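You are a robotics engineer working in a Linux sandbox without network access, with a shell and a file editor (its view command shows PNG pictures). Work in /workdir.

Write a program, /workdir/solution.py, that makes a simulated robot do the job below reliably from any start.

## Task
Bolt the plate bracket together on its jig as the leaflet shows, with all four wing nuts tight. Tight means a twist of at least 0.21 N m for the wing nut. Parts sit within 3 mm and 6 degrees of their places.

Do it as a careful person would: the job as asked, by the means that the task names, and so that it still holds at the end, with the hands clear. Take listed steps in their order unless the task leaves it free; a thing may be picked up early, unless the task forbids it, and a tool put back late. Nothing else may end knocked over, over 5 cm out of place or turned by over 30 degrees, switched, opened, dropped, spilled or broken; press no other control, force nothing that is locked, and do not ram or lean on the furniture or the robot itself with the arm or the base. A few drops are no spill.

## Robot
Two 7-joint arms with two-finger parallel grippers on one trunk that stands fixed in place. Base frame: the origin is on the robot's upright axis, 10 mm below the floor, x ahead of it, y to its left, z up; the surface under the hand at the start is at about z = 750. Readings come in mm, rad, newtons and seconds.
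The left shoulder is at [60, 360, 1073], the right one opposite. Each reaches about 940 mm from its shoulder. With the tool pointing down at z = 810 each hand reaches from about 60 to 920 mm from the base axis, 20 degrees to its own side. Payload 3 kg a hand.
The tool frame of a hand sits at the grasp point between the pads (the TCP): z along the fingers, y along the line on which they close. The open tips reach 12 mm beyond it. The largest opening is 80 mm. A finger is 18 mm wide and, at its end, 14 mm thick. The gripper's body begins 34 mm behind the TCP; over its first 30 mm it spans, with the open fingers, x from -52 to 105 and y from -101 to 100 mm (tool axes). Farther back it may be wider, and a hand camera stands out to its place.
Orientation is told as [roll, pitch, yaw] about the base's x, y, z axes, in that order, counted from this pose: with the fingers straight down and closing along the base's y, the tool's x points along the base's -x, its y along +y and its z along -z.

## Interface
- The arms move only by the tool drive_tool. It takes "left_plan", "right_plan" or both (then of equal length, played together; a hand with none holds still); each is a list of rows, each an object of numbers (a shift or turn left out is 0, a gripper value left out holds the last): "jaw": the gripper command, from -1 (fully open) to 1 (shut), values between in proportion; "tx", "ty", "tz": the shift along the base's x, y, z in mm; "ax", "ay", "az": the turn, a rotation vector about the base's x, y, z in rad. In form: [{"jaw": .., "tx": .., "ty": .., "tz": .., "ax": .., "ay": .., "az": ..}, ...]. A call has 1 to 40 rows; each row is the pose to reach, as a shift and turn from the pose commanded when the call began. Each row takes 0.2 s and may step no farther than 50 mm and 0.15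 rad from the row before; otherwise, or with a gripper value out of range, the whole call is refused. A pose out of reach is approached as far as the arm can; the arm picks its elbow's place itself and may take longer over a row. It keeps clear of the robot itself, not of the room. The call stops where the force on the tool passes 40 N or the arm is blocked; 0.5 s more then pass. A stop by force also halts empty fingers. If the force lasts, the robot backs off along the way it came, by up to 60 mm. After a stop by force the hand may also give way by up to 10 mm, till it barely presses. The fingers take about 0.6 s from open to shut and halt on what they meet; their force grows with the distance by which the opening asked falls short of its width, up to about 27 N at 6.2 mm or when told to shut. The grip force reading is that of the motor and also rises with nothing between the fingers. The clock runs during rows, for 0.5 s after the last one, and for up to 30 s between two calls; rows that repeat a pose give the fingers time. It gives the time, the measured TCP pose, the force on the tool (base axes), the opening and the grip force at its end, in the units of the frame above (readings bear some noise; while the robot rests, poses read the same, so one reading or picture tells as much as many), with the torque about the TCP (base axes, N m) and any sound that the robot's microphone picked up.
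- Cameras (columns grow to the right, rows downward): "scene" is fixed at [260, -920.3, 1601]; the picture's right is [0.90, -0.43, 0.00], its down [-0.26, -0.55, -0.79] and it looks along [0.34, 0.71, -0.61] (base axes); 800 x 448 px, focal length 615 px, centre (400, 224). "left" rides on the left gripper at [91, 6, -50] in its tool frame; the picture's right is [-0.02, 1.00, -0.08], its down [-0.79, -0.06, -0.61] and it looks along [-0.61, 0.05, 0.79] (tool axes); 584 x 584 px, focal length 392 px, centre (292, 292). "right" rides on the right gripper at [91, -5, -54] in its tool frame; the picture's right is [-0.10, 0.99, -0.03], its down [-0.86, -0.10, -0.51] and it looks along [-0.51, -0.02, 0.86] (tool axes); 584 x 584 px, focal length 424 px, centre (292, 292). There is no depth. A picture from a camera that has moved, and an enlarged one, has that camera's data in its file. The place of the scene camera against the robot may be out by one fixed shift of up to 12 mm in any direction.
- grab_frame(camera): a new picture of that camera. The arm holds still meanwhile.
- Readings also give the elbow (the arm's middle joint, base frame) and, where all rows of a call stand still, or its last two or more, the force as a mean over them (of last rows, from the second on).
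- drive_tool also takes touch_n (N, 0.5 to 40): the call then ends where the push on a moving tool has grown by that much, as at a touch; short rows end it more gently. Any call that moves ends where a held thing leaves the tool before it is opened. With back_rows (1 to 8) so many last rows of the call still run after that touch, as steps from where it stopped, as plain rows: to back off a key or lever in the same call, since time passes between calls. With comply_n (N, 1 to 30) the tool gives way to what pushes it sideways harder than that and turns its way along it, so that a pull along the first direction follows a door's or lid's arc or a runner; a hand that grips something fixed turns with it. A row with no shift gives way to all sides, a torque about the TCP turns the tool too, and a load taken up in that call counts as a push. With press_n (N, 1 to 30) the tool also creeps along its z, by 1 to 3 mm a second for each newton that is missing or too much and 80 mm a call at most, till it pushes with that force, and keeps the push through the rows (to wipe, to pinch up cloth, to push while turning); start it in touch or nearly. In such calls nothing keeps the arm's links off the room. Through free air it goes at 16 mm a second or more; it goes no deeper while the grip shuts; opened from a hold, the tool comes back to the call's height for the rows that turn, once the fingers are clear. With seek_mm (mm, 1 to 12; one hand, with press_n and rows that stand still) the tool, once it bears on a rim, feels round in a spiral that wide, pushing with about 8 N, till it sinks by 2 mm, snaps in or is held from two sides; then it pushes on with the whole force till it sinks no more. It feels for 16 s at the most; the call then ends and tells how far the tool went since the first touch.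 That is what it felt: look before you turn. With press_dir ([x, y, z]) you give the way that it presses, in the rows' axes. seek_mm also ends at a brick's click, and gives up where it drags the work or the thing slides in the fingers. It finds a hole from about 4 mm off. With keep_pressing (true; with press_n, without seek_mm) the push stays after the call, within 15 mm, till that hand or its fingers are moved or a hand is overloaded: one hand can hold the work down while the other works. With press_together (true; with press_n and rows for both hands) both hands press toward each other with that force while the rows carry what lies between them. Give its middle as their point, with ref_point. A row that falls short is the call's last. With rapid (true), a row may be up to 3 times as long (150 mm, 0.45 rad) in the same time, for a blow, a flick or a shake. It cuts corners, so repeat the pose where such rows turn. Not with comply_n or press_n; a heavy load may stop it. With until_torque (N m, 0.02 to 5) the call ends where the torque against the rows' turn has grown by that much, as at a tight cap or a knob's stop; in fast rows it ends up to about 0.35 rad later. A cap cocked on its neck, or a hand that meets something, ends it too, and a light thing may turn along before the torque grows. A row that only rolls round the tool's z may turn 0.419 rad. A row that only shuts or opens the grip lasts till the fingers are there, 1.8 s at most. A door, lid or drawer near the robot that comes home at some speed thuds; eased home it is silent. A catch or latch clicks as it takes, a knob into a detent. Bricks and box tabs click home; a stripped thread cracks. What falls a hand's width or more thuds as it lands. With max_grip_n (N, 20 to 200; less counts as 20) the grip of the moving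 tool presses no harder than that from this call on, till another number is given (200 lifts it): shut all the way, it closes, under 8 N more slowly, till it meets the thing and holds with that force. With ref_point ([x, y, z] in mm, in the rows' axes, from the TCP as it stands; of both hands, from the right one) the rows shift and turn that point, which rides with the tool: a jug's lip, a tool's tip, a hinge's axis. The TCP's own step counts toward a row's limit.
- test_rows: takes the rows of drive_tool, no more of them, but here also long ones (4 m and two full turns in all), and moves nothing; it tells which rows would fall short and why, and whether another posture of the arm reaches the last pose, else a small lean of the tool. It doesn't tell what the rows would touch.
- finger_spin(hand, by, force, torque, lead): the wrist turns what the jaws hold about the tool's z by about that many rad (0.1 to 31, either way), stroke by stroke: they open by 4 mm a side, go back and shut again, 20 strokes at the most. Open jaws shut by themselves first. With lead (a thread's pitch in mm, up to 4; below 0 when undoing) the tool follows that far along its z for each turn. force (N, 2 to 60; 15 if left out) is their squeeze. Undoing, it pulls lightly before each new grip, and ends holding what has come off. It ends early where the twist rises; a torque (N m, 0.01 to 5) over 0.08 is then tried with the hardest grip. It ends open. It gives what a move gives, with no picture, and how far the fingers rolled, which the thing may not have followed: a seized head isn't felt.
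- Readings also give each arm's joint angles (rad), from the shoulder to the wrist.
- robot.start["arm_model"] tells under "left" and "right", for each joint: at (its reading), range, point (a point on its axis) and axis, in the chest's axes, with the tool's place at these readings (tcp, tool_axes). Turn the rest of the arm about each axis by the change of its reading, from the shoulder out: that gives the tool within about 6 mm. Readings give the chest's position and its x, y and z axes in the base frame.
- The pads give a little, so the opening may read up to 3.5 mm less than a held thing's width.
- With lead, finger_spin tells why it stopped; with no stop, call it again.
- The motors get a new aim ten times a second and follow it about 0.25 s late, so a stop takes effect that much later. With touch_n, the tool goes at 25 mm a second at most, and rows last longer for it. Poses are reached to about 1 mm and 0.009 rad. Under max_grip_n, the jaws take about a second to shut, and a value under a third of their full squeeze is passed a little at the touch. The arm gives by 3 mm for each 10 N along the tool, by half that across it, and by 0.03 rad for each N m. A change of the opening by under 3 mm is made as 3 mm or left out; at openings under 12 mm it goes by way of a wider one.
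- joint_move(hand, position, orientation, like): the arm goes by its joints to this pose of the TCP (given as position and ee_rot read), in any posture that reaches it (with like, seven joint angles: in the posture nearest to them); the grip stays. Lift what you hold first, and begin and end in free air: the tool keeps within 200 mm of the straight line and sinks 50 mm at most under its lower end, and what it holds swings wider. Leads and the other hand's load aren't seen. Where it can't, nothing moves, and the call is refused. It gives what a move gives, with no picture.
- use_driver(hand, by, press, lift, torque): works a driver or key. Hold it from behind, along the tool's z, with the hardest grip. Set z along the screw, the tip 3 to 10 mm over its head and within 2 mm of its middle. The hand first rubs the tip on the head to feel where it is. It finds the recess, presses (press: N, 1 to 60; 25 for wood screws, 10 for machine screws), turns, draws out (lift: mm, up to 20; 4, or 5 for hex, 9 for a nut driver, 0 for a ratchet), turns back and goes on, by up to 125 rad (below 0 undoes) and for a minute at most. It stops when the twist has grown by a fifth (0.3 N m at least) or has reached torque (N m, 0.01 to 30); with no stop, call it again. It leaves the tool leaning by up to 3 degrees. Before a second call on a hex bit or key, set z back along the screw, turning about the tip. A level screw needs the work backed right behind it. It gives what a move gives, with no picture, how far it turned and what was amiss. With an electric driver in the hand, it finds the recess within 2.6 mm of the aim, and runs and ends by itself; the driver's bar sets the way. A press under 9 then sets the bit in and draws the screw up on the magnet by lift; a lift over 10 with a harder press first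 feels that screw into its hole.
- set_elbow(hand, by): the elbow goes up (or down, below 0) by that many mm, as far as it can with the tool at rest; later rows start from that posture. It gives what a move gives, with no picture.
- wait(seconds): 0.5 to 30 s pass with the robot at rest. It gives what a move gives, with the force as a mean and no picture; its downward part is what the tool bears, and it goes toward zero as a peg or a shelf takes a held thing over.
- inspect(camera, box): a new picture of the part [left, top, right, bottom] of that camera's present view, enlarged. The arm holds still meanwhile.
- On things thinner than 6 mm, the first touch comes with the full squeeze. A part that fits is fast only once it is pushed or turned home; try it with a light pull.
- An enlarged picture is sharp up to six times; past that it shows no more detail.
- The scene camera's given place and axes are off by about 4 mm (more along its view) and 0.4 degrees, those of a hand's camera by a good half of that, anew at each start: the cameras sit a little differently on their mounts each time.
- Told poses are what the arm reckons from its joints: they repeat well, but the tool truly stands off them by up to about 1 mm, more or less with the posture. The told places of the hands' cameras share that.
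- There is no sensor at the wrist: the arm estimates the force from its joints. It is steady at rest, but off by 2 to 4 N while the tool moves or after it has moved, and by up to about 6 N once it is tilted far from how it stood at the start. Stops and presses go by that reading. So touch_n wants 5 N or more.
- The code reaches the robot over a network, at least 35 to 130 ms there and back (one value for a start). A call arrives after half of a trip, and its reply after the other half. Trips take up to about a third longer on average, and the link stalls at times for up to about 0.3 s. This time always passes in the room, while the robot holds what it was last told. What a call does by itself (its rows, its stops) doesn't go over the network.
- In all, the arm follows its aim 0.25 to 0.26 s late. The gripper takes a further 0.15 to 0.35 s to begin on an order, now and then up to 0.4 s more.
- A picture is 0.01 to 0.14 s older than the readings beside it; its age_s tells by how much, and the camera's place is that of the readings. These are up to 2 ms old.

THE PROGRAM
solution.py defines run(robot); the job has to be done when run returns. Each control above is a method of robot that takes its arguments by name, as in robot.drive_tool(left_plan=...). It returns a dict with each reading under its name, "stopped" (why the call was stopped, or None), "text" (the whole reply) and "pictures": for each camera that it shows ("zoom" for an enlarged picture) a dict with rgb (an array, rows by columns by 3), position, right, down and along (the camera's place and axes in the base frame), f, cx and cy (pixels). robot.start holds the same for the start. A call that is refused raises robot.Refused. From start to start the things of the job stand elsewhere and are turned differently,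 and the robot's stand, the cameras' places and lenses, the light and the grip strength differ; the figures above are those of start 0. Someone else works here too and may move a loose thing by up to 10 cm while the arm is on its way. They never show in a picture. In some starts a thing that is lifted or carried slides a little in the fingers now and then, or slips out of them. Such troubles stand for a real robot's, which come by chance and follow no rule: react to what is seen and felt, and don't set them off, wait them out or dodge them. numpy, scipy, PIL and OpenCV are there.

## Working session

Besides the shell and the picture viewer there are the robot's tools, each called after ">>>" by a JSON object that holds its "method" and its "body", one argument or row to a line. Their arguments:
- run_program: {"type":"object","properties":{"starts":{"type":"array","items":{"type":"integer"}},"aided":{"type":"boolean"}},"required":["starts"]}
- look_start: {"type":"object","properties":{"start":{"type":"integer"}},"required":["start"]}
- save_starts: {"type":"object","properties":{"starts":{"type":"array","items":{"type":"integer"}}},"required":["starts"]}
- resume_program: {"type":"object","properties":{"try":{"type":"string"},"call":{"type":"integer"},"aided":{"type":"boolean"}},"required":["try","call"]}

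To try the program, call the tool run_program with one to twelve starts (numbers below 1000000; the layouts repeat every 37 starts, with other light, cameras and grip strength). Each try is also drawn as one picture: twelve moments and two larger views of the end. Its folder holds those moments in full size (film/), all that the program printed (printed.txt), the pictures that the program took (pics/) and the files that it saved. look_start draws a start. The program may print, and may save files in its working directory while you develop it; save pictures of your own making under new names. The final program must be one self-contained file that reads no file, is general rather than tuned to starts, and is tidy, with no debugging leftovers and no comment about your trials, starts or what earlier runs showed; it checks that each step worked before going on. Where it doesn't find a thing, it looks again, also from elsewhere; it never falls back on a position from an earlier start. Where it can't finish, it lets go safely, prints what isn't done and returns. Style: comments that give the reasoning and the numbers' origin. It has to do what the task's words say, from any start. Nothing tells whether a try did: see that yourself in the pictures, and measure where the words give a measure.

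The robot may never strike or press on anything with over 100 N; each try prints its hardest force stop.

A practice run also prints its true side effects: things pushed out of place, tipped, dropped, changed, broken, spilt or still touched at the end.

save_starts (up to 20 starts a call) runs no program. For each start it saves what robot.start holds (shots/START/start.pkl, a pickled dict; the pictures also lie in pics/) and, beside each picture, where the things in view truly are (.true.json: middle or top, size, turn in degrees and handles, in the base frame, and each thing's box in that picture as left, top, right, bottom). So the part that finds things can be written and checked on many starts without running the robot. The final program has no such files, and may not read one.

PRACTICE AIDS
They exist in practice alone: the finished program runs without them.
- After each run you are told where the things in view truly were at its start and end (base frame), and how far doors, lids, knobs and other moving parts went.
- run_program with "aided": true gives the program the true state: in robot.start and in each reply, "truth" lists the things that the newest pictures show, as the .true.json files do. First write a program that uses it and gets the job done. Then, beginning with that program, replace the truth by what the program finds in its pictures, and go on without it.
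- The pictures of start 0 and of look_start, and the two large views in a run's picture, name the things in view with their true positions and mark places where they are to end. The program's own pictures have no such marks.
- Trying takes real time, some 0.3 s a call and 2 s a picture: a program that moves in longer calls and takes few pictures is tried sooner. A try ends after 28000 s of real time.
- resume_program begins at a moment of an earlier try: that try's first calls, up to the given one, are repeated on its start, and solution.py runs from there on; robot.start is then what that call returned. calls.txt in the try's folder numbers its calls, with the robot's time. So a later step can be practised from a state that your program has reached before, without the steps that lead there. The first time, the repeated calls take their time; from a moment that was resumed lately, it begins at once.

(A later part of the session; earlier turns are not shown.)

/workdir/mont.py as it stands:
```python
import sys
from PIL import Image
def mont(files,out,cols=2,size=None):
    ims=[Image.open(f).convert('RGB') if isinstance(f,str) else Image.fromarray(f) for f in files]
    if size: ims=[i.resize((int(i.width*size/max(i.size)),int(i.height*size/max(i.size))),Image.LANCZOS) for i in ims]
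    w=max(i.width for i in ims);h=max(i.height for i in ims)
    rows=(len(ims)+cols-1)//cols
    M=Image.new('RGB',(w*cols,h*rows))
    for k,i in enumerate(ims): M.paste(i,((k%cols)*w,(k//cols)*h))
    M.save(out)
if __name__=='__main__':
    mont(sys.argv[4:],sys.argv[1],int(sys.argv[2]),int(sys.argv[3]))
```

>>> {"method": "run_program", "body": {
  "starts": [115,121,89,47,38,45,118,119,120,114],
  "aided": true
}}

```text
start 115: the program ran to its end; ended at 385 s after 193 calls; force stops 0; side effects: none; picture: runs/032_start115/film.png
truly, at the start (base frame, mm): slim bracket plate middle [602.0, 305.0, 756.0], turned 97.0 degrees; grey felt liner middle [672.0, 513.0, 757.0], turned -6.0 degrees; slim bracket plate middle [660.0, 620.0, 756.0], turned -1.0 degrees; long bolt middle [618.0, 444.0, 760.0], turned 38.0 degrees; white spacer middle [543.0, 385.0, 749.0], turned -150.0 degrees; wide washer middle [672.0, 142.0, 751.0], turned -103.0 degrees; long bolt middle [728.0, 142.0, 760.0], turned 109.0 degrees; white spacer middle [570.0, -83.0, 749.0], turned -39.0 degrees; wide washer middle [680.0, 85.0, 751.0], turned 96.0 degrees; long bolt middle [790.0, 64.0, 760.0], turned 166.0 degrees; white spacer middle [841.0, 142.0, 749.0], turned 80.0 degrees; wide washer middle [687.0, 27.0, 751.0], turned 105.0 degrees; long bolt middle [863.0, 215.0, 751.0], turned -46.0 degrees; white spacer middle [677.0, -89.0, 740.0], turned -28.0 degrees; wide washer middle [694.0, -31.0, 751.0], turned -107.0 degrees; wing nut middle [801.0, 5.0, 747.0], turned 80.0 degrees
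truly, at the end (base frame, mm): slim bracket plate middle [602.0, 305.0, 756.0], turned 97.0 degrees; grey felt liner middle [672.0, 513.0, 757.0], turned -6.0 degrees; slim bracket plate middle [660.0, 620.0, 756.0], turned -1.0 degrees; long bolt middle [618.0, 444.0, 760.0], turned 38.0 degrees; white spacer middle [543.0, 385.0, 749.0], turned -150.0 degrees; wide washer middle [673.0, 142.0, 751.0], turned -103.0 degrees; long bolt middle [729.0, 142.0, 760.0], turned 109.0 degrees; white spacer middle [570.0, -83.0, 749.0], turned -39.0 degrees; wide washer middle [681.0, 85.0, 751.0], turned 96.0 degrees; long bolt middle [791.0, 64.0, 760.0], turned 167.0 degrees; white spacer middle [841.0, 142.0, 749.0], turned 80.0 degrees; wide washer middle [687.0, 27.0, 751.0], turned 105.0 degrees; long bolt middle [863.0, 215.0, 751.0], turned -46.0 degrees; white spacer middle [677.0, -89.0, 740.0], turned -28.0 degrees; wide washer middle [694.0, -31.0, 751.0], turned -107.0 degrees; wing nut middle [801.0, 3.0, 747.0], turned 80.0 degrees
[191] The bracket is bolted together, with all four wing nuts tight.
[193] fitted 0 real 518 MB 382

start 121: the program ran to its end; ended at 730 s after 374 calls; force stops 3, the hardest at 47 N; side effects: none; picture: runs/032_start121/film.png
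truly, at the start (base frame, mm): slim bracket plate middle [609.0, 149.0, 773.0], turned 87.0 degrees; grey felt liner middle [710.0, 348.0, 774.0], turned 155.0 degrees; slim bracket plate middle [722.0, 453.0, 773.0], turned 167.0 degrees; long bolt middle [541.0, 79.0, 777.0], turned -51.0 degrees; white spacer middle [823.0, -151.0, 766.0], turned 63.0 degrees; wide washer middle [650.0, -24.0, 769.0], turned 69.0 degrees; long bolt middle [770.0, -63.0, 777.0], turned -179.0 degrees; white spacer middle [818.0, -203.0, 766.0], turned -117.0 degrees; wide washer middle [648.0, -81.0, 769.0], turned 104.0 degrees; long bolt middle [667.0, 32.0, 777.0], turned -121.0 degrees; white spacer middle [829.0, 154.0, 766.0], turned 4.0 degrees; wide washer middle [645.0, -139.0, 769.0], turned 99.0 degrees; long bolt middle [693.0, -61.0, 777.0], turned -32.0 degrees; white spacer middle [601.0, -238.0, 766.0], turned 82.0 degrees; wide washer middle [642.0, -197.0, 769.0], turned 90.0 degrees; wing nut middle [521.0, -120.0, 764.0], turned -12.0 degrees
truly, at the end (base frame, mm): slim bracket plate middle [609.0, 149.0, 773.0], turned 87.0 degrees; grey felt liner middle [710.0, 348.0, 774.0], turned 155.0 degrees; slim bracket plate middle [722.0, 453.0, 773.0], turned 167.0 degrees; long bolt middle [542.0, 79.0, 777.0], turned -51.0 degrees; white spacer middle [823.0, -151.0, 766.0], turned 63.0 degrees; wide washer middle [650.0, -24.0, 769.0], turned 69.0 degrees; long bolt middle [770.0, -63.0, 777.0], turned -179.0 degrees; white spacer middle [818.0, -203.0, 766.0], turned -117.0 degrees; wide washer middle [648.0, -81.0, 769.0], turned 104.0 degrees; long bolt middle [667.0, 32.0, 777.0], turned -121.0 degrees; white spacer middle [830.0, 154.0, 766.0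], turned 4.0 degrees; wide washer middle [645.0, -139.0, 769.0], turned 99.0 degrees; long bolt middle [693.0, -61.0, 777.0], turned -32.0 degrees; white spacer middle [601.0, -238.0, 766.0], turned 82.0 degrees; wide washer middle [642.0, -197.0, 769.0], turned 90.0 degrees; wing nut middle [603.0, -6.0, 766.0], turned -103.0 degrees
[372] The bracket is bolted together, with all four wing nuts tight.
[374] fitted 0 real 1000 MB 382

start 89: the program ran to its end; ended at 482 s after 258 calls; force stops 1, the hardest at 40 N; side effects: none; picture: runs/032_start89/film.png
truly, at the start (base frame, mm): slim bracket plate middle [533.0, 43.0, 761.0], turned 85.0 degrees; grey felt liner middle [652.0, 235.0, 762.0], turned -179.0 degrees; slim bracket plate middle [656.0, 340.0, 761.0], turned -22.0 degrees; long bolt middle [499.0, -198.0, 765.0], turned 175.0 degrees; white spacer middle [613.0, -347.0, 753.0], turned 40.0 degrees; wide washer middle [568.0, -131.0, 756.0], turned -82.0 degrees; white spacer middle [730.0, -311.0, 753.0], turned -144.0 degrees; wide washer middle [562.0, -189.0, 756.0], turned -112.0 degrees; long bolt middle [521.0, -135.0, 765.0], turned -126.0 degrees; white spacer middle [758.0, -72.0, 753.0], turned -120.0 degrees; wide washer middle [557.0, -247.0, 756.0], turned 89.0 degrees; long bolt middle [509.0, -250.0, 765.0], turned -93.0 degrees; white spacer middle [422.0, -222.0, 753.0], turned 91.0 degrees; wide washer middle [551.0, -305.0, 756.0], turned 84.0 degrees; wing nut middle [446.0, -62.0, 752.0], turned 16.0 degrees; wing nut middle [774.0, -99.0, 745.0], turned -67.0 degrees
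truly, at the end (base frame, mm): slim bracket plate middle [533.0, 43.0, 761.0], turned 85.0 degrees; grey felt liner middle [652.0, 235.0, 762.0], turned -179.0 degrees; slim bracket plate middle [656.0, 340.0, 761.0], turned -22.0 degrees; long bolt middle [499.0, -198.0, 765.0], turned 175.0 degrees; white spacer middle [613.0, -347.0, 753.0], turned 40.0 degrees; wide washer middle [568.0, -131.0, 756.0], turned -82.0 degrees; white spacer middle [730.0, -311.0, 753.0], turned -144.0 degrees; wide washer middle [562.0, -189.0, 756.0], turned -112.0 degrees; long bolt middle [521.0, -135.0, 765.0], turned -126.0 degrees; white spacer middle [758.0, -72.0, 753.0], turned -120.0 degrees; wide washer middle [557.0, -247.0, 756.0], turned 89.0 degrees; long bolt middle [509.0, -250.0, 765.0], turned -93.0 degrees; white spacer middle [422.0, -222.0, 753.0], turned 91.0 degrees; wide washer middle [551.0, -305.0, 756.0], turned 84.0 degrees; wing nut middle [452.0, -27.0, 752.0], turned -37.0 degrees; wing nut middle [774.0, -99.0, 745.0], turned -67.0 degrees
[256] The bracket is bolted together, with all four wing nuts tight.
[258] fitted 0 real 617 MB 377

start 47: the program ran to its end; ended at 544 s after 271 calls; force stops 0; side effects: none; picture: runs/032_start47/film.png
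truly, at the start (base frame, mm): slim bracket plate middle [609.0, 149.0, 772.0], turned 87.0 degrees; grey felt liner middle [710.0, 348.0, 773.0], turned 155.0 degrees; slim bracket plate middle [722.0, 453.0, 772.0], turned 167.0 degrees; long bolt middle [541.0, 79.0, 776.0], turned -51.0 degrees; white spacer middle [823.0, -151.0, 764.0], turned 63.0 degrees; wide washer middle [650.0, -24.0, 767.0], turned 69.0 degrees; long bolt middle [770.0, -63.0, 776.0], turned -179.0 degrees; white spacer middle [818.0, -203.0, 764.0], turned -117.0 degrees; wide washer middle [648.0, -81.0, 767.0], turned 104.0 degrees; long bolt middle [667.0, 32.0, 776.0], turned -121.0 degrees; white spacer middle [829.0, 154.0, 764.0], turned 4.0 degrees; wide washer middle [645.0, -139.0, 767.0], turned 99.0 degrees; long bolt middle [693.0, -61.0, 776.0], turned -32.0 degrees; white spacer middle [601.0, -238.0, 764.0], turned 82.0 degrees; wide washer middle [642.0, -197.0, 767.0], turned 90.0 degrees; wing nut middle [521.0, -120.0, 763.0], turned -12.0 degrees
truly, at the end (base frame, mm): slim bracket plate middle [609.0, 149.0, 772.0], turned 87.0 degrees; grey felt liner middle [710.0, 348.0, 773.0], turned 155.0 degrees; slim bracket plate middle [722.0, 453.0, 772.0], turned 167.0 degrees; long bolt middle [542.0, 77.0, 776.0], turned -52.0 degrees; wide washer middle [651.0, -24.0, 767.0], turned 61.0 degrees; long bolt middle [770.0, -63.0, 776.0], turned -179.0 degrees; wide washer middle [648.0, -81.0, 767.0], turned 104.0 degrees; long bolt middle [667.0, 32.0, 776.0], turned -121.0 degrees; white spacer middle [829.0, 154.0, 764.0], turned 4.0 degrees; long bolt middle [693.0, -61.0, 776.0], turned -32.0 degrees; white spacer middle [601.0, -238.0, 764.0], turned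 82.0 degrees; wide washer middle [642.0, -197.0, 767.0], turned 90.0 degrees; wing nut middle [595.0, -18.0, 763.0], turned -150.0 degrees; wing nut middle [847.0, -56.0, 754.0], turned -71.0 degrees; wing nut middle [575.0, 283.0, 765.0], turned 10.0 degrees; wing nut middle [647.0, -8.0, 765.0], turned -152.0 degrees
[269] The bracket is bolted together, with all four wing nuts tight.
[271] fitted 0 real 740 MB 377

start 38: the program ran to its end; ended at 1307 s after 626 calls; force stops 0; side effects: none; picture: runs/032_start38/film.png
truly, at the start (base frame, mm): slim bracket plate middle [587.0, 198.0, 769.0], turned -92.0 degrees; grey felt liner middle [689.0, 399.0, 770.0], turned 161.0 degrees; slim bracket plate middle [693.0, 501.0, 769.0], turned 173.0 degrees; long bolt middle [824.0, -182.0, 764.0], turned -91.0 degrees; white spacer middle [530.0, 236.0, 762.0], turned -180.0 degrees; wide washer middle [632.0, 26.0, 765.0], turned 78.0 degrees; long bolt middle [600.0, -16.0, 773.0], turned -114.0 degrees; white spacer middle [565.0, -34.0, 762.0], turned 57.0 degrees; wide washer middle [630.0, -31.0, 765.0], turned -107.0 degrees; long bolt middle [510.0, -123.0, 773.0], turned -156.0 degrees; white spacer middle [553.0, -105.0, 762.0], turned -73.0 degrees; wide washer middle [628.0, -89.0, 765.0], turned -111.0 degrees; long bolt middle [632.0, -177.0, 773.0], turned -11.0 degrees; white spacer middle [526.0, -33.0, 762.0], turned 159.0 degrees; wide washer middle [627.0, -147.0, 765.0], turned 69.0 degrees; wing nut middle [510.0, 64.0, 760.0], turned -5.0 degrees
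truly, at the end (base frame, mm): slim bracket plate middle [587.0, 198.0, 769.0], turned -92.0 degrees; grey felt liner middle [689.0, 399.0, 770.0], turned 161.0 degrees; slim bracket plate middle [694.0, 501.0, 769.0], turned 173.0 degrees; long bolt middle [824.0, -182.0, 764.0], turned -91.0 degrees; white spacer middle [530.0, 236.0, 762.0], turned -180.0 degrees; wide washer middle [632.0, 26.0, 765.0], turned 78.0 degrees; white spacer middle [565.0, -34.0, 762.0], turned 57.0 degrees; wide washer middle [630.0, -31.0, 765.0], turned -107.0 degrees; long bolt middle [510.0, -123.0, 773.0], turned -156.0 degrees; white spacer middle [553.0, -105.0, 762.0], turned -73.0 degrees; wide washer middle [629.0, -89.0, 765.0], turned -111.0 degrees; long bolt middle [632.0, -177.0, 773.0], turned -11.0 degrees; white spacer middle [527.0, -34.0, 762.0], turned 159.0 degrees; wide washer middle [627.0, -147.0, 765.0], turned 69.0 degrees; wing nut middle [511.0, 64.0, 760.0], turned -1.0 degrees; wing nut middle [792.0, 164.0, 760.0], turned 108.0 degrees
[624] The bracket is bolted together, with all four wing nuts tight.
[626] fitted 0 real 1608 MB 375

start 45: the program ran to its end; ended at 273 s after 140 calls; force stops 0; side effects: none; picture: runs/032_start45/film.png
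truly, at the start (base frame, mm): slim bracket plate middle [520.0, 70.0, 757.0], turned -96.0 degrees; grey felt liner middle [640.0, 263.0, 758.0], turned 5.0 degrees; slim bracket plate middle [647.0, 366.0, 757.0], turned 12.0 degrees; long bolt middle [748.0, -147.0, 752.0], turned -170.0 degrees; white spacer middle [439.0, 63.0, 750.0], turned -133.0 degrees; wide washer middle [552.0, -105.0, 752.0], turned 98.0 degrees; long bolt middle [622.0, -250.0, 761.0], turned 86.0 degrees; white spacer middle [398.0, -275.0, 750.0], turned 162.0 degrees; wide washer middle [546.0, -162.0, 752.0], turned -112.0 degrees; long bolt middle [550.0, -310.0, 761.0], turned 52.0 degrees; white spacer middle [379.0, -188.0, 741.0], turned -105.0 degrees; wide washer middle [540.0, -221.0, 752.0], turned -107.0 degrees; long bolt middle [544.0, -333.0, 752.0], turned -116.0 degrees; white spacer middle [470.0, -83.0, 750.0], turned 77.0 degrees; wide washer middle [534.0, -277.0, 752.0], turned -87.0 degrees; wing nut middle [404.0, -116.0, 740.0], turned 33.0 degrees
truly, at the end (base frame, mm): slim bracket plate middle [520.0, 70.0, 757.0], turned -96.0 degrees; grey felt liner middle [640.0, 263.0, 758.0], turned 5.0 degrees; slim bracket plate middle [647.0, 366.0, 757.0], turned 12.0 degrees; long bolt middle [748.0, -147.0, 752.0], turned -170.0 degrees; white spacer middle [439.0, 63.0, 750.0], turned -133.0 degrees; wide washer middle [552.0, -105.0, 752.0], turned 98.0 degrees; long bolt middle [622.0, -250.0, 761.0], turned 86.0 degrees; white spacer middle [398.0, -275.0, 750.0], turned 162.0 degrees; wide washer middle [546.0, -162.0, 752.0], turned -112.0 degrees; long bolt middle [550.0, -310.0, 761.0], turned 52.0 degrees; white spacer middle [379.0, -188.0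, 741.0], turned -105.0 degrees; wide washer middle [540.0, -221.0, 752.0], turned -107.0 degrees; long bolt middle [544.0, -333.0, 752.0], turned -116.0 degrees; white spacer middle [470.0, -83.0, 750.0], turned 77.0 degrees; wide washer middle [534.0, -277.0, 752.0], turned -87.0 degrees; wing nut middle [404.0, -116.0, 740.0], turned 33.0 degrees
[138] The bracket is bolted together, with all four wing nuts tight.
[140] fitted 0 real 367 MB 396

start 118: the program ran to its end; ended at 1322 s after 698 calls; force stops 0; side effects: none; picture: runs/032_start118/film.png
truly, at the start (base frame, mm): slim bracket plate middle [662.0, 197.0, 756.0], turned 93.0 degrees; grey felt liner middle [755.0, 397.0, 757.0], turned 157.0 degrees; slim bracket plate middle [762.0, 510.0, 756.0], turned -20.0 degrees; long bolt middle [809.0, -124.0, 760.0], turned 91.0 degrees; white spacer middle [636.0, 22.0, 748.0], turned -73.0 degrees; wide washer middle [717.0, 29.0, 751.0], turned -77.0 degrees; long bolt middle [670.0, -22.0, 760.0], turned -54.0 degrees; white spacer middle [889.0, -108.0, 748.0], turned 101.0 degrees; wide washer middle [717.0, -29.0, 751.0], turned 98.0 degrees; long bolt middle [806.0, -14.0, 760.0], turned 127.0 degrees; white spacer middle [685.0, -171.0, 748.0], turned 26.0 degrees; wide washer middle [718.0, -87.0, 751.0], turned 103.0 degrees; long bolt middle [732.0, -198.0, 751.0], turned -148.0 degrees; white spacer middle [874.0, -165.0, 748.0], turned 121.0 degrees; wide washer middle [718.0, -145.0, 751.0], turned 104.0 degrees; wing nut middle [623.0, -97.0, 747.0], turned -164.0 degrees
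truly, at the end (base frame, mm): slim bracket plate middle [662.0, 197.0, 756.0], turned 93.0 degrees; grey felt liner middle [755.0, 397.0, 757.0], turned 157.0 degrees; slim bracket plate middle [762.0, 510.0, 756.0], turned -20.0 degrees; long bolt middle [809.0, -124.0, 760.0], turned 91.0 degrees; white spacer middle [636.0, 22.0, 748.0], turned -73.0 degrees; wide washer middle [717.0, 29.0, 751.0], turned -77.0 degrees; long bolt middle [670.0, -22.0, 760.0], turned -54.0 degrees; white spacer middle [889.0, -108.0, 748.0], turned 101.0 degrees; wide washer middle [717.0, -29.0, 751.0], turned 98.0 degrees; long bolt middle [806.0, -14.0, 760.0], turned 127.0 degrees; white spacer middle [685.0, -171.0, 748.0], turned 26.0 degrees; wide washer middle [718.0, -87.0, 751.0], turned 103.0 degrees; long bolt middle [732.0, -198.0, 751.0], turned -148.0 degrees; white spacer middle [874.0, -165.0, 748.0], turned 121.0 degrees; wide washer middle [718.0, -145.0, 751.0], turned 104.0 degrees; wing nut middle [620.0, -97.0, 747.0], turned -167.0 degrees
[696] The bracket is bolted together, with all four wing nuts tight.
[698] fitted 0 real 1565 MB 390

start 119: the program ran to its end; ended at 1330 s after 706 calls; force stops 7, the hardest at 43 N; side effects: none; picture: runs/032_start119/film.png
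truly, at the start (base frame, mm): slim bracket plate middle [520.0, 70.0, 772.0], turned -96.0 degrees; grey felt liner middle [640.0, 263.0, 773.0], turned 5.0 degrees; slim bracket plate middle [647.0, 366.0, 772.0], turned 12.0 degrees; long bolt middle [748.0, -147.0, 767.0], turned -170.0 degrees; white spacer middle [439.0, 63.0, 765.0], turned -133.0 degrees; wide washer middle [552.0, -105.0, 768.0], turned 98.0 degrees; long bolt middle [622.0, -250.0, 776.0], turned 86.0 degrees; white spacer middle [398.0, -275.0, 765.0], turned 162.0 degrees; wide washer middle [546.0, -162.0, 768.0], turned -112.0 degrees; long bolt middle [550.0, -310.0, 776.0], turned 52.0 degrees; white spacer middle [379.0, -188.0, 756.0], turned -105.0 degrees; wide washer middle [540.0, -221.0, 768.0], turned -107.0 degrees; long bolt middle [544.0, -333.0, 767.0], turned -116.0 degrees; white spacer middle [470.0, -83.0, 765.0], turned 77.0 degrees; wide washer middle [534.0, -277.0, 768.0], turned -87.0 degrees; wing nut middle [404.0, -116.0, 755.0], turned 33.0 degrees
truly, at the end (base frame, mm): slim bracket plate middle [521.0, 70.0, 772.0], turned -96.0 degrees; grey felt liner middle [640.0, 263.0, 773.0], turned 5.0 degrees; slim bracket plate middle [647.0, 366.0, 772.0], turned 12.0 degrees; long bolt middle [748.0, -147.0, 767.0], turned -170.0 degrees; white spacer middle [439.0, 63.0, 765.0], turned -133.0 degrees; wide washer middle [552.0, -105.0, 768.0], turned 98.0 degrees; long bolt middle [622.0, -249.0, 776.0], turned 86.0 degrees; white spacer middle [398.0, -275.0, 765.0], turned 162.0 degrees; wide washer middle [546.0, -162.0, 768.0], turned -112.0 degrees; long bolt middle [551.0, -310.0, 776.0], turned 52.0 degrees; white spacer middle [379.0, -188.0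, 756.0], turned -105.0 degrees; long bolt middle [544.0, -333.0, 767.0], turned -116.0 degrees; white spacer middle [470.0, -83.0, 765.0], turned 77.0 degrees; wing nut middle [403.0, -116.0, 755.0], turned 33.0 degrees; wing nut middle [413.0, -242.0, 763.0], turned -77.0 degrees; wing nut middle [622.0, -217.0, 763.0], turned 173.0 degrees
[703] The bracket is bolted together, with all four wing nuts tight.
[706] fitted 0 real 1602 MB 392

start 120: the program ran to its end; ended at 1326 s after 656 calls; force stops 3, the hardest at 40 N; side effects: none; picture: runs/032_start120/film.png
truly, at the start (base frame, mm): slim bracket plate middle [573.0, 93.0, 771.0], turned 90.0 degrees; grey felt liner middle [672.0, 289.0, 772.0], turned -19.0 degrees; slim bracket plate middle [672.0, 402.0, 771.0], turned 175.0 degrees; long bolt middle [811.0, -234.0, 775.0], turned -168.0 degrees; white spacer middle [483.0, -254.0, 764.0], turned -128.0 degrees; wide washer middle [622.0, -78.0, 767.0], turned -115.0 degrees; long bolt middle [496.0, -199.0, 775.0], turned 122.0 degrees; white spacer middle [796.0, 90.0, 764.0], turned -102.0 degrees; wide washer middle [622.0, -136.0, 767.0], turned 84.0 degrees; long bolt middle [703.0, -255.0, 775.0], turned -116.0 degrees; white spacer middle [492.0, -145.0, 764.0], turned 95.0 degrees; wide washer middle [622.0, -194.0, 767.0], turned 80.0 degrees; long bolt middle [772.0, -21.0, 775.0], turned -137.0 degrees; white spacer middle [529.0, -45.0, 764.0], turned 45.0 degrees; wide washer middle [622.0, -252.0, 767.0], turned -91.0 degrees; wing nut middle [793.0, 18.0, 762.0], turned 166.0 degrees
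truly, at the end (base frame, mm): slim bracket plate middle [573.0, 93.0, 771.0], turned 90.0 degrees; grey felt liner middle [672.0, 289.0, 772.0], turned -19.0 degrees; slim bracket plate middle [672.0, 402.0, 771.0], turned 175.0 degrees; long bolt middle [811.0, -234.0, 775.0], turned -168.0 degrees; white spacer middle [483.0, -254.0, 764.0], turned -128.0 degrees; wide washer middle [622.0, -78.0, 767.0], turned -114.0 degrees; long bolt middle [497.0, -199.0, 775.0], turned 122.0 degrees; white spacer middle [796.0, 90.0, 764.0], turned -102.0 degrees; wide washer middle [622.0, -136.0, 767.0], turned 84.0 degrees; long bolt middle [703.0, -255.0, 775.0], turned -116.0 degrees; white spacer middle [493.0, -145.0, 764.0], turned 95.0 degrees; wide washer middle [622.0, -194.0, 767.0], turned 80.0 degrees; long bolt middle [772.0, -21.0, 775.0], turned -137.0 degrees; white spacer middle [530.0, -45.0, 764.0], turned 45.0 degrees; wide washer middle [622.0, -251.0, 767.0], turned -91.0 degrees; wing nut middle [791.0, 18.0, 762.0], turned 166.0 degrees
[653] The bracket is bolted together, with all four wing nuts tight.
[656] fitted 0 real 1605 MB 372

start 114: the program ran to its end; ended at 1315 s after 624 calls; force stops 2, the hardest at 40 N; side effects: none; picture: runs/032_start114/film.png
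truly, at the start (base frame, mm): slim bracket plate middle [576.0, 227.0, 765.0], turned 86.0 degrees; grey felt liner middle [680.0, 421.0, 766.0], turned 163.0 degrees; slim bracket plate middle [694.0, 535.0, 765.0], turned 180.0 degrees; long bolt middle [682.0, 21.0, 769.0], turned -166.0 degrees; white spacer middle [620.0, -153.0, 757.0], turned 156.0 degrees; wide washer middle [614.0, 54.0, 760.0], turned -105.0 degrees; long bolt middle [460.0, -48.0, 760.0], turned -123.0 degrees; white spacer middle [780.0, 119.0, 757.0], turned 177.0 degrees; wide washer middle [611.0, -4.0, 760.0], turned 90.0 degrees; long bolt middle [671.0, 60.0, 769.0], turned -172.0 degrees; white spacer middle [629.0, 243.0, 757.0], turned -98.0 degrees; wide washer middle [606.0, -61.0, 760.0], turned -96.0 degrees; long bolt middle [811.0, 157.0, 769.0], turned -69.0 degrees; white spacer middle [546.0, 4.0, 757.0], turned -55.0 degrees; wide washer middle [603.0, -119.0, 760.0], turned -101.0 degrees; wing nut middle [709.0, 2.0, 756.0], turned 109.0 degrees
truly, at the end (base frame, mm): slim bracket plate middle [576.0, 227.0, 765.0], turned 86.0 degrees; grey felt liner middle [680.0, 421.0, 766.0], turned 163.0 degrees; slim bracket plate middle [694.0, 535.0, 765.0], turned 180.0 degrees; long bolt middle [682.0, 21.0, 769.0], turned -166.0 degrees; white spacer middle [620.0, -153.0, 757.0], turned 156.0 degrees; wide washer middle [614.0, 55.0, 760.0], turned -105.0 degrees; long bolt middle [460.0, -48.0, 760.0], turned -123.0 degrees; white spacer middle [780.0, 119.0, 757.0], turned 177.0 degrees; wide washer middle [611.0, -4.0, 760.0], turned 90.0 degrees; long bolt middle [671.0, 60.0, 769.0], turned -172.0 degrees; white spacer middle [630.0, 243.0, 757.0],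 turned -98.0 degrees; wide washer middle [606.0, -61.0, 760.0], turned -96.0 degrees; long bolt middle [811.0, 157.0, 769.0], turned -69.0 degrees; white spacer middle [546.0, 4.0, 757.0], turned -55.0 degrees; wide washer middle [603.0, -119.0, 760.0], turned -101.0 degrees; wing nut middle [708.0, 1.0, 755.0], turned 110.0 degrees
[622] The bracket is bolted together, with all four wing nuts tight.
[624] fitted 0 real 1649 MB 390
```

```bash
cd /workdir && for s in 115 121 89 47 38 45 118 119 120 114; do echo -n "$s: "; grep -h TRIAL runs/032_start$s/log.txt | awk '{printf "%s%s ",$4,($5=="ok"?"":"F") ($NF=="STOP"?"S":"")}'; echo; done; grep "TRIAL.*\(FAIL\|STOP\)\|LAY\|!! Try\|hardest" runs/032_start*/log.txt | sed -E 's/runs.032_start//; s/.log.txt:/ /; s/ +/ /g' | cut -c1-190
```

```text
115: 0F 1 2F 3F 4 0F 
121: 0F 1F 2F 3 4 0F 1 2F 3 4 0F 1 2F 3F 
89: 0F 1F 2F 3F 
47: 0F 1 2F 3F 4F 0F 1 2F 
38: 0 1 2 3 4 0 1 2 3 4 0 1 2 3 4 0 1 2 3 4 0 1 2 3 4 0 1 2 3 4 0 1 2 3 4 0 1 2 3 
45: 
118: 0 1 2F 3 4 0 1 2 3 4 0 1 2 3 4 0 1 2 3 4 0 1 2 3 4 0 1 2 3 4F 0 1 2 3 4 0 1 2 3 4 0 1 2 
119: 0 1 2 3 4 0 1 2 3 4 0 1 2 3 4 0 1 2 3 4 0 1 2 3 4 0 1 2 3 4 0 1 2 3 4 0 1 2 3 4 0 1 
120: 0 1 2 3 4 0 1 2 3 4 0 1 2 3 4 0 1 2 3 4 0 1 2 3 4 0 1 2 3 4 0 1 2 3 4 0 1 2 3 4 
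114: 0 1 2 3 4 0 1 2 3 4 0 1 2 3 4 0 1 2 3 4 0 1 2 3 4 0 1 2 3 4 0 1 2 3 4 0 1 2 
114 416 888.8 . drive_tool {'touch_n': 8.0} F [-1.2, 0.8, 1.3] T [-0.09, -0.14, 0.01] w 39.5 at [-225.19 -367.46 12.25] ['stops so far: 1, the hardest at 40 N', 'stopped in row 4 (right hand
114 431 919.0 . drive_tool {'touch_n': 8.0} F [0.5, 0.4, 0.8] T [-0.13, 0.02, 0.17] w 39.5 at [-219.97 -366.04 12.25] ['stops so far: 1, the hardest at 40 N', 'stopped in row 4 (right hand):
114 473 1001.3 . drive_tool {'touch_n': 8.0} F [0.9, 0.6, 2.1] T [-0.08, 0.05, 0.08] w 38.1 at [ 14.68 -215.43 12.36] ['stops so far: 1, the hardest at 40 N', 'stopped in row 4 (right hand):
114 510 1082.3 . joint_move {'hand': 'right', 'position': [439.9, -576.0, 1009.2128733072628], 'orientation': [-5.551115123125783e-17, -2.220446049250313e-16, -0.5168759705867079], 'like': [
114 530 1129.1 . drive_tool {'touch_n': 8.0} F [0.4, -1.5, 1.0] T [0.17, 0.34, 0.25] w 39.2 at [-206.38 -265.42 12.38] ['stops so far: 1, the hardest at 40 N', 'stopped in row 4 (left hand):
114 558 1185.9 . drive_tool {'touch_n': 8.0} F [0.1, -1.4, -1.2] T [0.06, 0.26, 0.18] w 39.5 at [-207.67 -267.41 12.28] ['stops so far: 2, the hardest at 40 N', 'stopped in row 4 (left hand)
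114 588 1249.1 . drive_tool {'touch_n': 8.0} F [-0.2, 0.9, 3.7] T [-0.2, 0.07, 0.16] w 39.2 at [-224.75 -368.04 12.35] ['stops so far: 2, the hardest at 40 N', 'stopped in row 4 (right hand)
115 101 202.2 TRIAL 0 FAIL right short 0.5 up 0.0 0.0 0.0 slope 0 
115 133 268.2 TRIAL 2 FAIL left short 0.9 up 0.0 11.2 11.2 slope -19 
115 151 302.9 TRIAL 3 FAIL left short 0.6 up 0.0 1.7 1.7 slope -17 
115 187 373.6 TRIAL 0 FAIL right short 0.7 up 0.0 30.0 0.0 slope -18 
118 114 226.3 TRIAL 2 FAIL left short 1.6 up 0.0 11.2 11.2 slope 18 
118 491 937.8 TRIAL 4 FAIL right short 0.3 up 1.0 11.2 11.2 slope -17 
118 583 1108.7 LAY 120 90
119 152 293.0 . drive_tool {'touch_n': 8.0} F [0.0, 1.4, 1.1] T [0.1, 0.06, 0.26] w 39.3 at [-132.62 -370.7 12.05] ['stops so far: 1, the hardest at 43 N', 'stopped in row 4 (right hand): th
119 167 321.3 . drive_tool {'touch_n': 8.0} F [0.5, 2.8, -0.9] T [-0.15, 0.13, 0.28] w 39.3 at [-134.07 -366.63 11.95] ['stops so far: 2, the hardest at 43 N', 'stopped in row 4 (right hand)
119 199 383.7 . drive_tool {'touch_n': 8.0} F [-1.3, -2.0, 1.3] T [0.28, 0.13, 0.28] w 39.5 at [-133.25 -368.65 12.15] ['stops so far: 3, the hardest at 43 N', 'stopped in row 4 (right hand)
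119 227 436.4 . drive_tool {'touch_n': 8.0} F [-0.6, 0.3, -1.3] T [-0.05, 0.09, 0.27] w 39.3 at [-134.4 -369.18 12.05] ['stops so far: 3, the hardest at 43 N', 'stopped in row 4 (right hand)
119 256 490.1 . drive_tool {'touch_n': 8.0} F [-1.9, 0.7, -0.5] T [-0.14, -0.03, 0.23] w 39.3 at [-134.49 -370.19 11.95] ['stops so far: 3, the hardest at 43 N', 'stopped in row 4 (right han
119 270 516.3 . drive_tool {'touch_n': 8.0} F [0.8, 0.8, -1.1] T [0.22, 0.15, 0.25] w 39.3 at [-135.9 -370.14 11.95] ['stops so far: 3, the hardest at 43 N', 'stopped in row 4 (right hand): 
119 285 544.5 . drive_tool {'touch_n': 8.0} F [-2.7, 0.6, 0.2] T [0.12, -0.22, 0.25] w 39.4 at [-136.19 -365.55 11.95] ['stops so far: 3, the hardest at 43 N', 'stopped in row 4 (right hand)
119 340 649.5 . drive_tool {'touch_n': 8.0} F [-0.1, 0.9, -0.3] T [-0.16, -0.12, 0.39] w 39.3 at [-134.6 -367.29 12.05] ['stops so far: 4, the hardest at 43 N', 'stopped in row 4 (right hand
119 355 676.8 . drive_tool {'touch_n': 8.0} F [-0.3, 1.6, 2.2] T [-0.07, -0.01, 0.22] w 39.3 at [-136.77 -363. 11.75] ['stops so far: 5, the hardest at 43 N', 'stopped in row 4 (right hand):
119 368 702.5 . drive_tool {'touch_n': 8.0} F [-1.2, 0.9, -0.3] T [0.13, -0.05, 0.29] w 39.3 at [-135.32 -367.16 12.05] ['stops so far: 5, the hardest at 43 N', 'stopped in row 4 (right hand
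119 437 832.0 . drive_tool {'touch_n': 8.0} F [-1.0, 1.1, -1.6] T [0.07, 0.04, 0.28] w 39.3 at [-137.1 -368.36 12.45] ['stops so far: 5, the hardest at 43 N', 'stopped in row 4 (right hand):
119 452 859.5 . drive_tool {'touch_n': 8.0} F [-1.0, 1.5, -0.6] T [0.06, -0.07, 0.2] w 39.3 at [-138.79 -363.82 12.35] ['stops so far: 5, the hardest at 43 N', 'stopped in row 4 (right hand)
119 467 886.2 . drive_tool {'touch_n': 8.0} F [-0.9, -0.6, -0.5] T [0.08, -0.13, 0.17] w 39.3 at [-137.19 -367.47 12.05] ['stops so far: 5, the hardest at 43 N', 'stopped in row 4 (right han
119 481 912.3 . drive_tool {'touch_n': 8.0} F [0.6, 1.5, -0.5] T [0.05, 0.16, 0.29] w 39.3 at [-137.22 -367.27 12.45] ['stops so far: 5, the hardest at 43 N', 'stopped in row 4 (right hand):
119 496 939.8 . drive_tool {'touch_n': 8.0} F [0.0, 0.1, 0.1] T [0.12, 0.0, 0.24] w 39.3 at [-138.94 -364.34 11.95] ['stops so far: 5, the hardest at 43 N', 'stopped in row 4 (right hand): t
119 510 965.6 . drive_tool {'touch_n': 8.0} F [-0.1, -1.3, 0.0] T [0.25, 0.06, 0.28] w 39.3 at [-137.35 -366.98 12.15] ['stops so far: 5, the hardest at 43 N', 'stopped in row 4 (right hand)
119 539 1019.1 . drive_tool {'touch_n': 8.0} F [-0.2, 1.3, -1.6] T [0.1, 0.02, 0.3] w 39.3 at [-137.91 -366.44 12.05] ['stops so far: 5, the hardest at 43 N', 'stopped in row 4 (right hand):
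119 553 1045.5 . drive_tool {'touch_n': 8.0} F [-0.5, 0.5, -0.4] T [0.07, 0.18, 0.29] w 39.3 at [-137.53 -367.2 12.05] ['stops so far: 6, the hardest at 43 N', 'stopped in row 4 (right hand)
119 568 1073.2 . drive_tool {'touch_n': 8.0} F [-1.0, 1.5, 0.1] T [-0.1, -0.02, 0.2] w 39.3 at [-139.05 -363.34 12.15] ['stops so far: 6, the hardest at 43 N', 'stopped in row 4 (right hand)
119 582 1099.7 . drive_tool {'touch_n': 8.0} F [-0.3, -0.7, 0.0] T [0.09, 0.07, 0.3] w 39.3 at [-138.1 -367.46 11.85] ['stops so far: 6, the hardest at 43 N', 'stopped in row 4 (right hand):
119 596 1126.2 . drive_tool {'touch_n': 8.0} F [-0.6, 1.8, -0.6] T [-0.16, 0.09, 0.25] w 39.3 at [-140.28 -364.08 12.15] ['stops so far: 6, the hardest at 43 N', 'stopped in row 4 (right han
119 638 1204.7 . drive_tool {'touch_n': 8.0} F [-0.2, 0.2, -0.6] T [0.03, 0.0, 0.26] w 39.3 at [-138.84 -364.32 11.95] ['stops so far: 6, the hardest at 43 N', 'stopped in row 4 (right hand)
119 652 1231.0 . drive_tool {'touch_n': 8.0} F [0.6, 0.1, -0.2] T [0.0, 0.15, 0.29] w 39.3 at [-137.94 -367.04 12.15] ['stops so far: 6, the hardest at 43 N', 'stopped in row 4 (right hand):
119 667 1257.9 . drive_tool {'touch_n': 8.0} F [0.6, 3.0, -0.7] T [-0.22, 0.17, 0.22] w 39.3 at [-139.77 -363.12 12.05] ['stops so far: 7, the hardest at 43 N', 'stopped in row 4 (right hand
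119 695 1309.9 . drive_tool {'touch_n': 8.0} F [2.0, 2.0, -1.6] T [-0.07, 0.41, 0.25] w 39.3 at [-138.92 -367.35 12.05] ['stops so far: 7, the hardest at 43 N', 'stopped in row 4 (right hand
119 706 1330.1 . joint_move {'hand': 'right', 'position': [440.1, -576.0, 1017.1227275789059], 'orientation': [-5.551115123125783e-17, -2.220446049250313e-16, -0.5168759705867076], 'like': [
120 186 371.5 . drive_tool {'touch_n': 8.0} F [-2.9, -0.2, 1.9] T [-0.04, -0.23, 0.06] w 39.1 at [-129.79 -239.69 13.02] ['stops so far: 1, the hardest at 40 N', 'stopped in row 4 (right han
120 296 597.1 . drive_tool {'touch_n': 8.0} F [-0.8, 0.3, 3.0] T [-0.02, 0.01, 0.08] w 39.3 at [-132.76 -245.4 12.91] ['stops so far: 1, the hardest at 40 N', 'stopped in row 4 (right hand):
120 338 682.2 . drive_tool {'touch_n': 8.0} F [-1.4, -1.0, 2.9] T [-0.02, 0.02, 0.14] w 39.1 at [-134.06 -244.41 13.21] ['stops so far: 1, the hardest at 40 N', 'stopped in row 4 (right hand
120 352 710.7 . drive_tool {'touch_n': 8.0} F [-1.0, -0.7, 2.4] T [-0.06, -0.03, 0.24] w 39.1 at [-131.07 -243.19 13.01] ['stops so far: 2, the hardest at 40 N', 'stopped in row 4 (right han
120 394 795.3 . drive_tool {'touch_n': 8.0} F [-1.1, -0.9, 1.9] T [0.01, 0.15, 0.1] w 38.4 at [-132.47 -242.8 12.81] ['stops so far: 2, the hardest at 40 N', 'stopped in row 4 (right hand): 
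120 477 963.3 . drive_tool {'touch_n': 8.0} F [-1.9, 0.3, 2.8] T [-0.08, -0.08, 0.04] w 38.4 at [-136.86 -245.03 13.11] ['stops so far: 2, the hardest at 40 N', 'stopped in row 4 (right hand
120 491 991.4 . drive_tool {'touch_n': 8.0} F [-1.0, 0.2, 3.4] T [0.12, -0.25, 0.1] w 38.2 at [-133.17 -243.11 12.91] ['stops so far: 2, the hardest at 40 N', 'stopped in row 4 (right hand):
120 520 1048.9 . drive_tool {'touch_n': 8.0} F [-1.5, -0.3, 1.5] T [-0.02, -0.05, 0.24] w 39.3 at [-135.28 -242.22 13.11] ['stops so far: 2, the hardest at 40 N', 'stopped in row 4 (right ha
120 561 1133.9 . drive_tool {'touch_n': 8.0} F [-2.2, -0.3, 2.7] T [0.0, 0.1, 0.1] w 39.3 at [-134.77 -243.72 12.81] ['stops so far: 2, the hardest at 40 N', 'stopped in row 4 (right hand): 
120 576 1164.3 . drive_tool {'touch_n': 8.0} F [-1.0, -1.4, 0.8] T [0.12, 0.09, 0.22] w 39.3 at [-139.85 -246.45 13.21] ['stops so far: 3, the hardest at 40 N', 'stopped in row 4 (right hand
120 577 1165.4 . drive_tool {'touch_n': 8.0} F [-1.6, 0.5, 0.8] T [-0.09, -0.09, 0.31] w 39.3 at [-139.65 -246.45 13.11] ['stops so far: 3, the hardest at 40 N', 'stopped in row 2 (right han
120 604 1221.2 . drive_tool {'touch_n': 8.0} F [-0.6, 0.5, 1.8] T [-0.08, -0.12, 0.11] w 38.2 at [-135.87 -244.02 13.11] ['stops so far: 3, the hardest at 40 N', 'stopped in row 4 (right han
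120 656 1326.4 . joint_move {'hand': 'right', 'position': [440.1, -576.0, 1015.1344959584573], 'orientation': [-5.551115123125783e-17, -2.220446049250313e-16, -0.5168759705867076], 'like': [
121 96 182.6 TRIAL 0 FAIL right short 1.8 up 0.0 30.0 0.0 slope -0 
121 114 217.9 . drive_tool {} F [-3.2, -0.6, -2.5] T [0.0, -0.25, 0.0] w 0.0 at [ -44.89 -162.45 21.91] ['stops so far: 1, the hardest at 40 N', 'stopped in row 3 (right hand): the force on 
121 114 217.9 TRIAL 1 FAIL right short 1.7 up 0.0 30.0 0.0 slope 18 
121 129 251.3 TRIAL 2 FAIL left short 1.4 up 0.0 30.0 11.3 slope -17 
121 142 278.9 . drive_tool {'touch_n': 8.0} F [-1.7, -1.0, 0.3] T [-0.08, -0.13, 0.1] w 40.2 at [-178.38 -274.5 13.07] ['stops so far: 1, the hardest at 40 N', 'stopped in row 4 (right hand)
121 153 294.9 LAY 122 89
121 192 384.1 TRIAL 0 FAIL left short 1.9 up 0.0 30.0 5.5 slope 17 
121 217 428.6 LAY 122 90
121 241 477.3 TRIAL 2 FAIL left short 1.3 up 0.0 30.0 13.7 slope 18 
121 263 515.3 LAY 121 90
121 301 591.2 . drive_tool {} F [0.4, -0.6, 1.3] T [0.1, 0.13, -0.11] w 0.0 at [-146.11 -158.28 17.56] ['stops so far: 2, the hardest at 40 N', 'stopped in row 3 (left hand): the force on th
121 301 591.2 TRIAL 0 FAIL left short 1.5 up 0.0 30.0 0.0 slope 18 
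121 332 651.2 . drive_tool {} F [0.3, 2.6, 7.0] T [0.15, -0.07, -0.05] w 2.7 at [-110.43 -159.24 25.98] ['stops so far: 3, the hardest at 47 N', 'stopped in row 3 (left hand): the force on t
121 332 651.2 TRIAL 2 FAIL left short 1.7 up 0.0 30.0 2.7 slope 17 
121 357 695.5 LAY 122 90
121 368 718.8 TRIAL 3 FAIL left short 1.3 up 0.0 30.4 10.1 slope -17 
47 93 185.1 TRIAL 0 FAIL right short 1.4 up 0.0 30.4 0.0 slope -1 
47 116 227.1 LAY 121 90
47 145 304.3 TRIAL 2 FAIL left short 1.4 up 0.0 0.0 0.0 slope 18 
47 163 338.6 TRIAL 3 FAIL left short 1.3 up 0.0 30.4 0.0 slope -17 
47 188 384.1 LAY 121 90
47 199 407.3 TRIAL 4 FAIL left short 1.4 up 1.0 11.7 11.7 slope -17 
47 224 453.0 LAY 122 90
47 234 474.6 TRIAL 0 FAIL left short 1.3 up 0.0 30.4 7.4 slope -18 
47 265 535.2 TRIAL 2 FAIL left short 1.2 up 0.0 30.4 12.1 slope 21 
89 154 277.2 TRIAL 0 FAIL right short 1.0 up 0.0 30.2 9.2 slope 2 
89 166 302.3 . drive_tool {'touch_n': 8.0} F [0.5, 1.1, 0.7] T [-0.18, 0.04, 0.05] w 39.8 at [ -24.79 -319.59 11.98] ['stops so far: 1, the hardest at 40 N', 'stopped in row 4 (right hand): 
89 177 318.0 LAY 121 90
89 184 336.6 . drive_tool {'touch_n': 8.0} F [2.6, 2.5, 2.9] T [-0.34, 0.32, 0.04] w 39.5 at [-177.01 -206.33 11.96] ['stops so far: 1, the hardest at 40 N', 'stopped in row 4 (right hand): 
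89 189 341.4 TRIAL 1 FAIL right short 0.7 up 0.0 1.8 1.8 slope 18 
89 202 370.8 . joint_move {'hand': 'right', 'position': [439.9, -575.6800000000001, 1005.5407068166692], 'orientation': [-5.551115123125783e-17, -2.220446049250313e-16, -0.5166372647287931],
89 209 388.9 . drive_tool {'touch_n': 8.0} F [0.5, 1.5, -0.8] T [-0.21, 0.02, 0.01] w 38.8 at [-211.95 -114.17 12.46] ['stops so far: 1, the hardest at 40 N', 'stopped in row 4 (right hand):
89 213 392.9 TRIAL 2 FAIL right short 1.2 up 0.0 2.0 2.0 slope -17 
89 238 438.6 LAY 122 90
89 249 460.5 TRIAL 3 FAIL right short 1.1 up 0.0 1.8 1.8 slope -17 
```

```bash
cd /workdir && d=runs/032_start121; python3 mont.py tmp/m.jpg 4 400 $d/d0094.jpg $d/d0097.jpg $d/d0127.jpg $d/d0130.jpg $d/d0190.jpg $d/d0193.jpg $d/d0239.jpg $d/d0242.jpg runs/032_start89/d0{187,190,211,214}.jpg; ./tr 032 121 92 97; ./tr 032 121 110 115;  ./tr 032 121 298 302; tail -3 $d/log.txt | cut -c1-150; ls $d/pics | head -5; head -5 $d/calls.txt
```

```text
92 178.6 r at [-209.3 -280.6 13.3] r51 err [-1.3 -0.3 -2. ] [-0.2 -0.1 -0.2] F [-2. -1.6 0.5] 0.11 w 40.2 STOP
93 179.6 r at [-209.4 -280.6 13.1] r51 err [-1.2 -0.3 -1.8] [-0.2 0. -0.2] F [-1.1 -2.1 4.1] 0.08 w 40.2 
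95 181.2 r at [-210.8 -280.7 13.1] r51 err [0.2 -0.3 -1.8] [-0.2 0.2 -0.2] F [-2.8 -1. 5.4] -0.15 w 30.0 
96 182.6 r at [-211.2 -280.9 21.4] r51 err [0.6 -0.1 -4.1] [-0.3 0.4 -0.3] F [-1.7 -0.2 3.4] -0.01 w 0.0 STOP
110 214.2 r at [-45.1 -163.9 12.9] r109 err [-1.3 -0.1 -1.7] [0. 0. 0.2] F [-3.2 -3. 5.8] 0.02 w 39.4 
111 215.2 r at [-45.5 -163.8 12.9] r109 err [-0.9 -0.2 0.2] [0. 0. 0.2] F [-2.3 -2.6 2.6] 0.03 w 39.0 
113 216.8 r at [-45.3 -163.6 13.2] r109 err [-1.1 -0.4 -0.1] [0.1 -0. 0.2] F [-2. -2.3 3.2] -0.04 w 30.0 
114 217.9 r at [-44.9 -162.4 21.9] r109 err [-1.6 -1.5 -4.7] [0.1 -0. 0.2] F [-3.2 -0.6 -2.5] 0.0 w 0.0 STOP
298 588.6 l at [-148. -157.5 12.8] r34 err [0.4 0.5 -1.5] [0.2 -0. 0.3] F [-2.6 1.9 4.8] -0.01 w 39.4 
300 590.2 l at [-147.5 -157.6 12.7] r34 err [0. 0.6 -1.4] [0.1 0.1 0.2] F [-1.8 1.2 4.8] -0.04 w 30.0 
301 591.2 l at [-146.1 -158.3 17.6] r34 err [-1.4 1.4 -0.3] [0. 0.4 0.2] F [0.4 -0.6 1.3] -0.11 w 0.0 STOP
 372  723.2  identify -> [-139.48 -161.35    6.49] wing nut [-134.2  -156.78    0.14] t0.8 y79.8 [0.84] (0.9s)
 372  723.2  !! The bracket is bolted together, with all four wing nuts tight.
 374  729.6  !! fitted 0 real 1000 MB 382
000_left.json
000_left.png
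000_right.json
000_right.png
000_scene.json
1 3.4 s drive_tool
2 5.4 s drive_tool
3 5.4 s inspect
4 13.7 s drive_tool
5 13.8 s inspect
```

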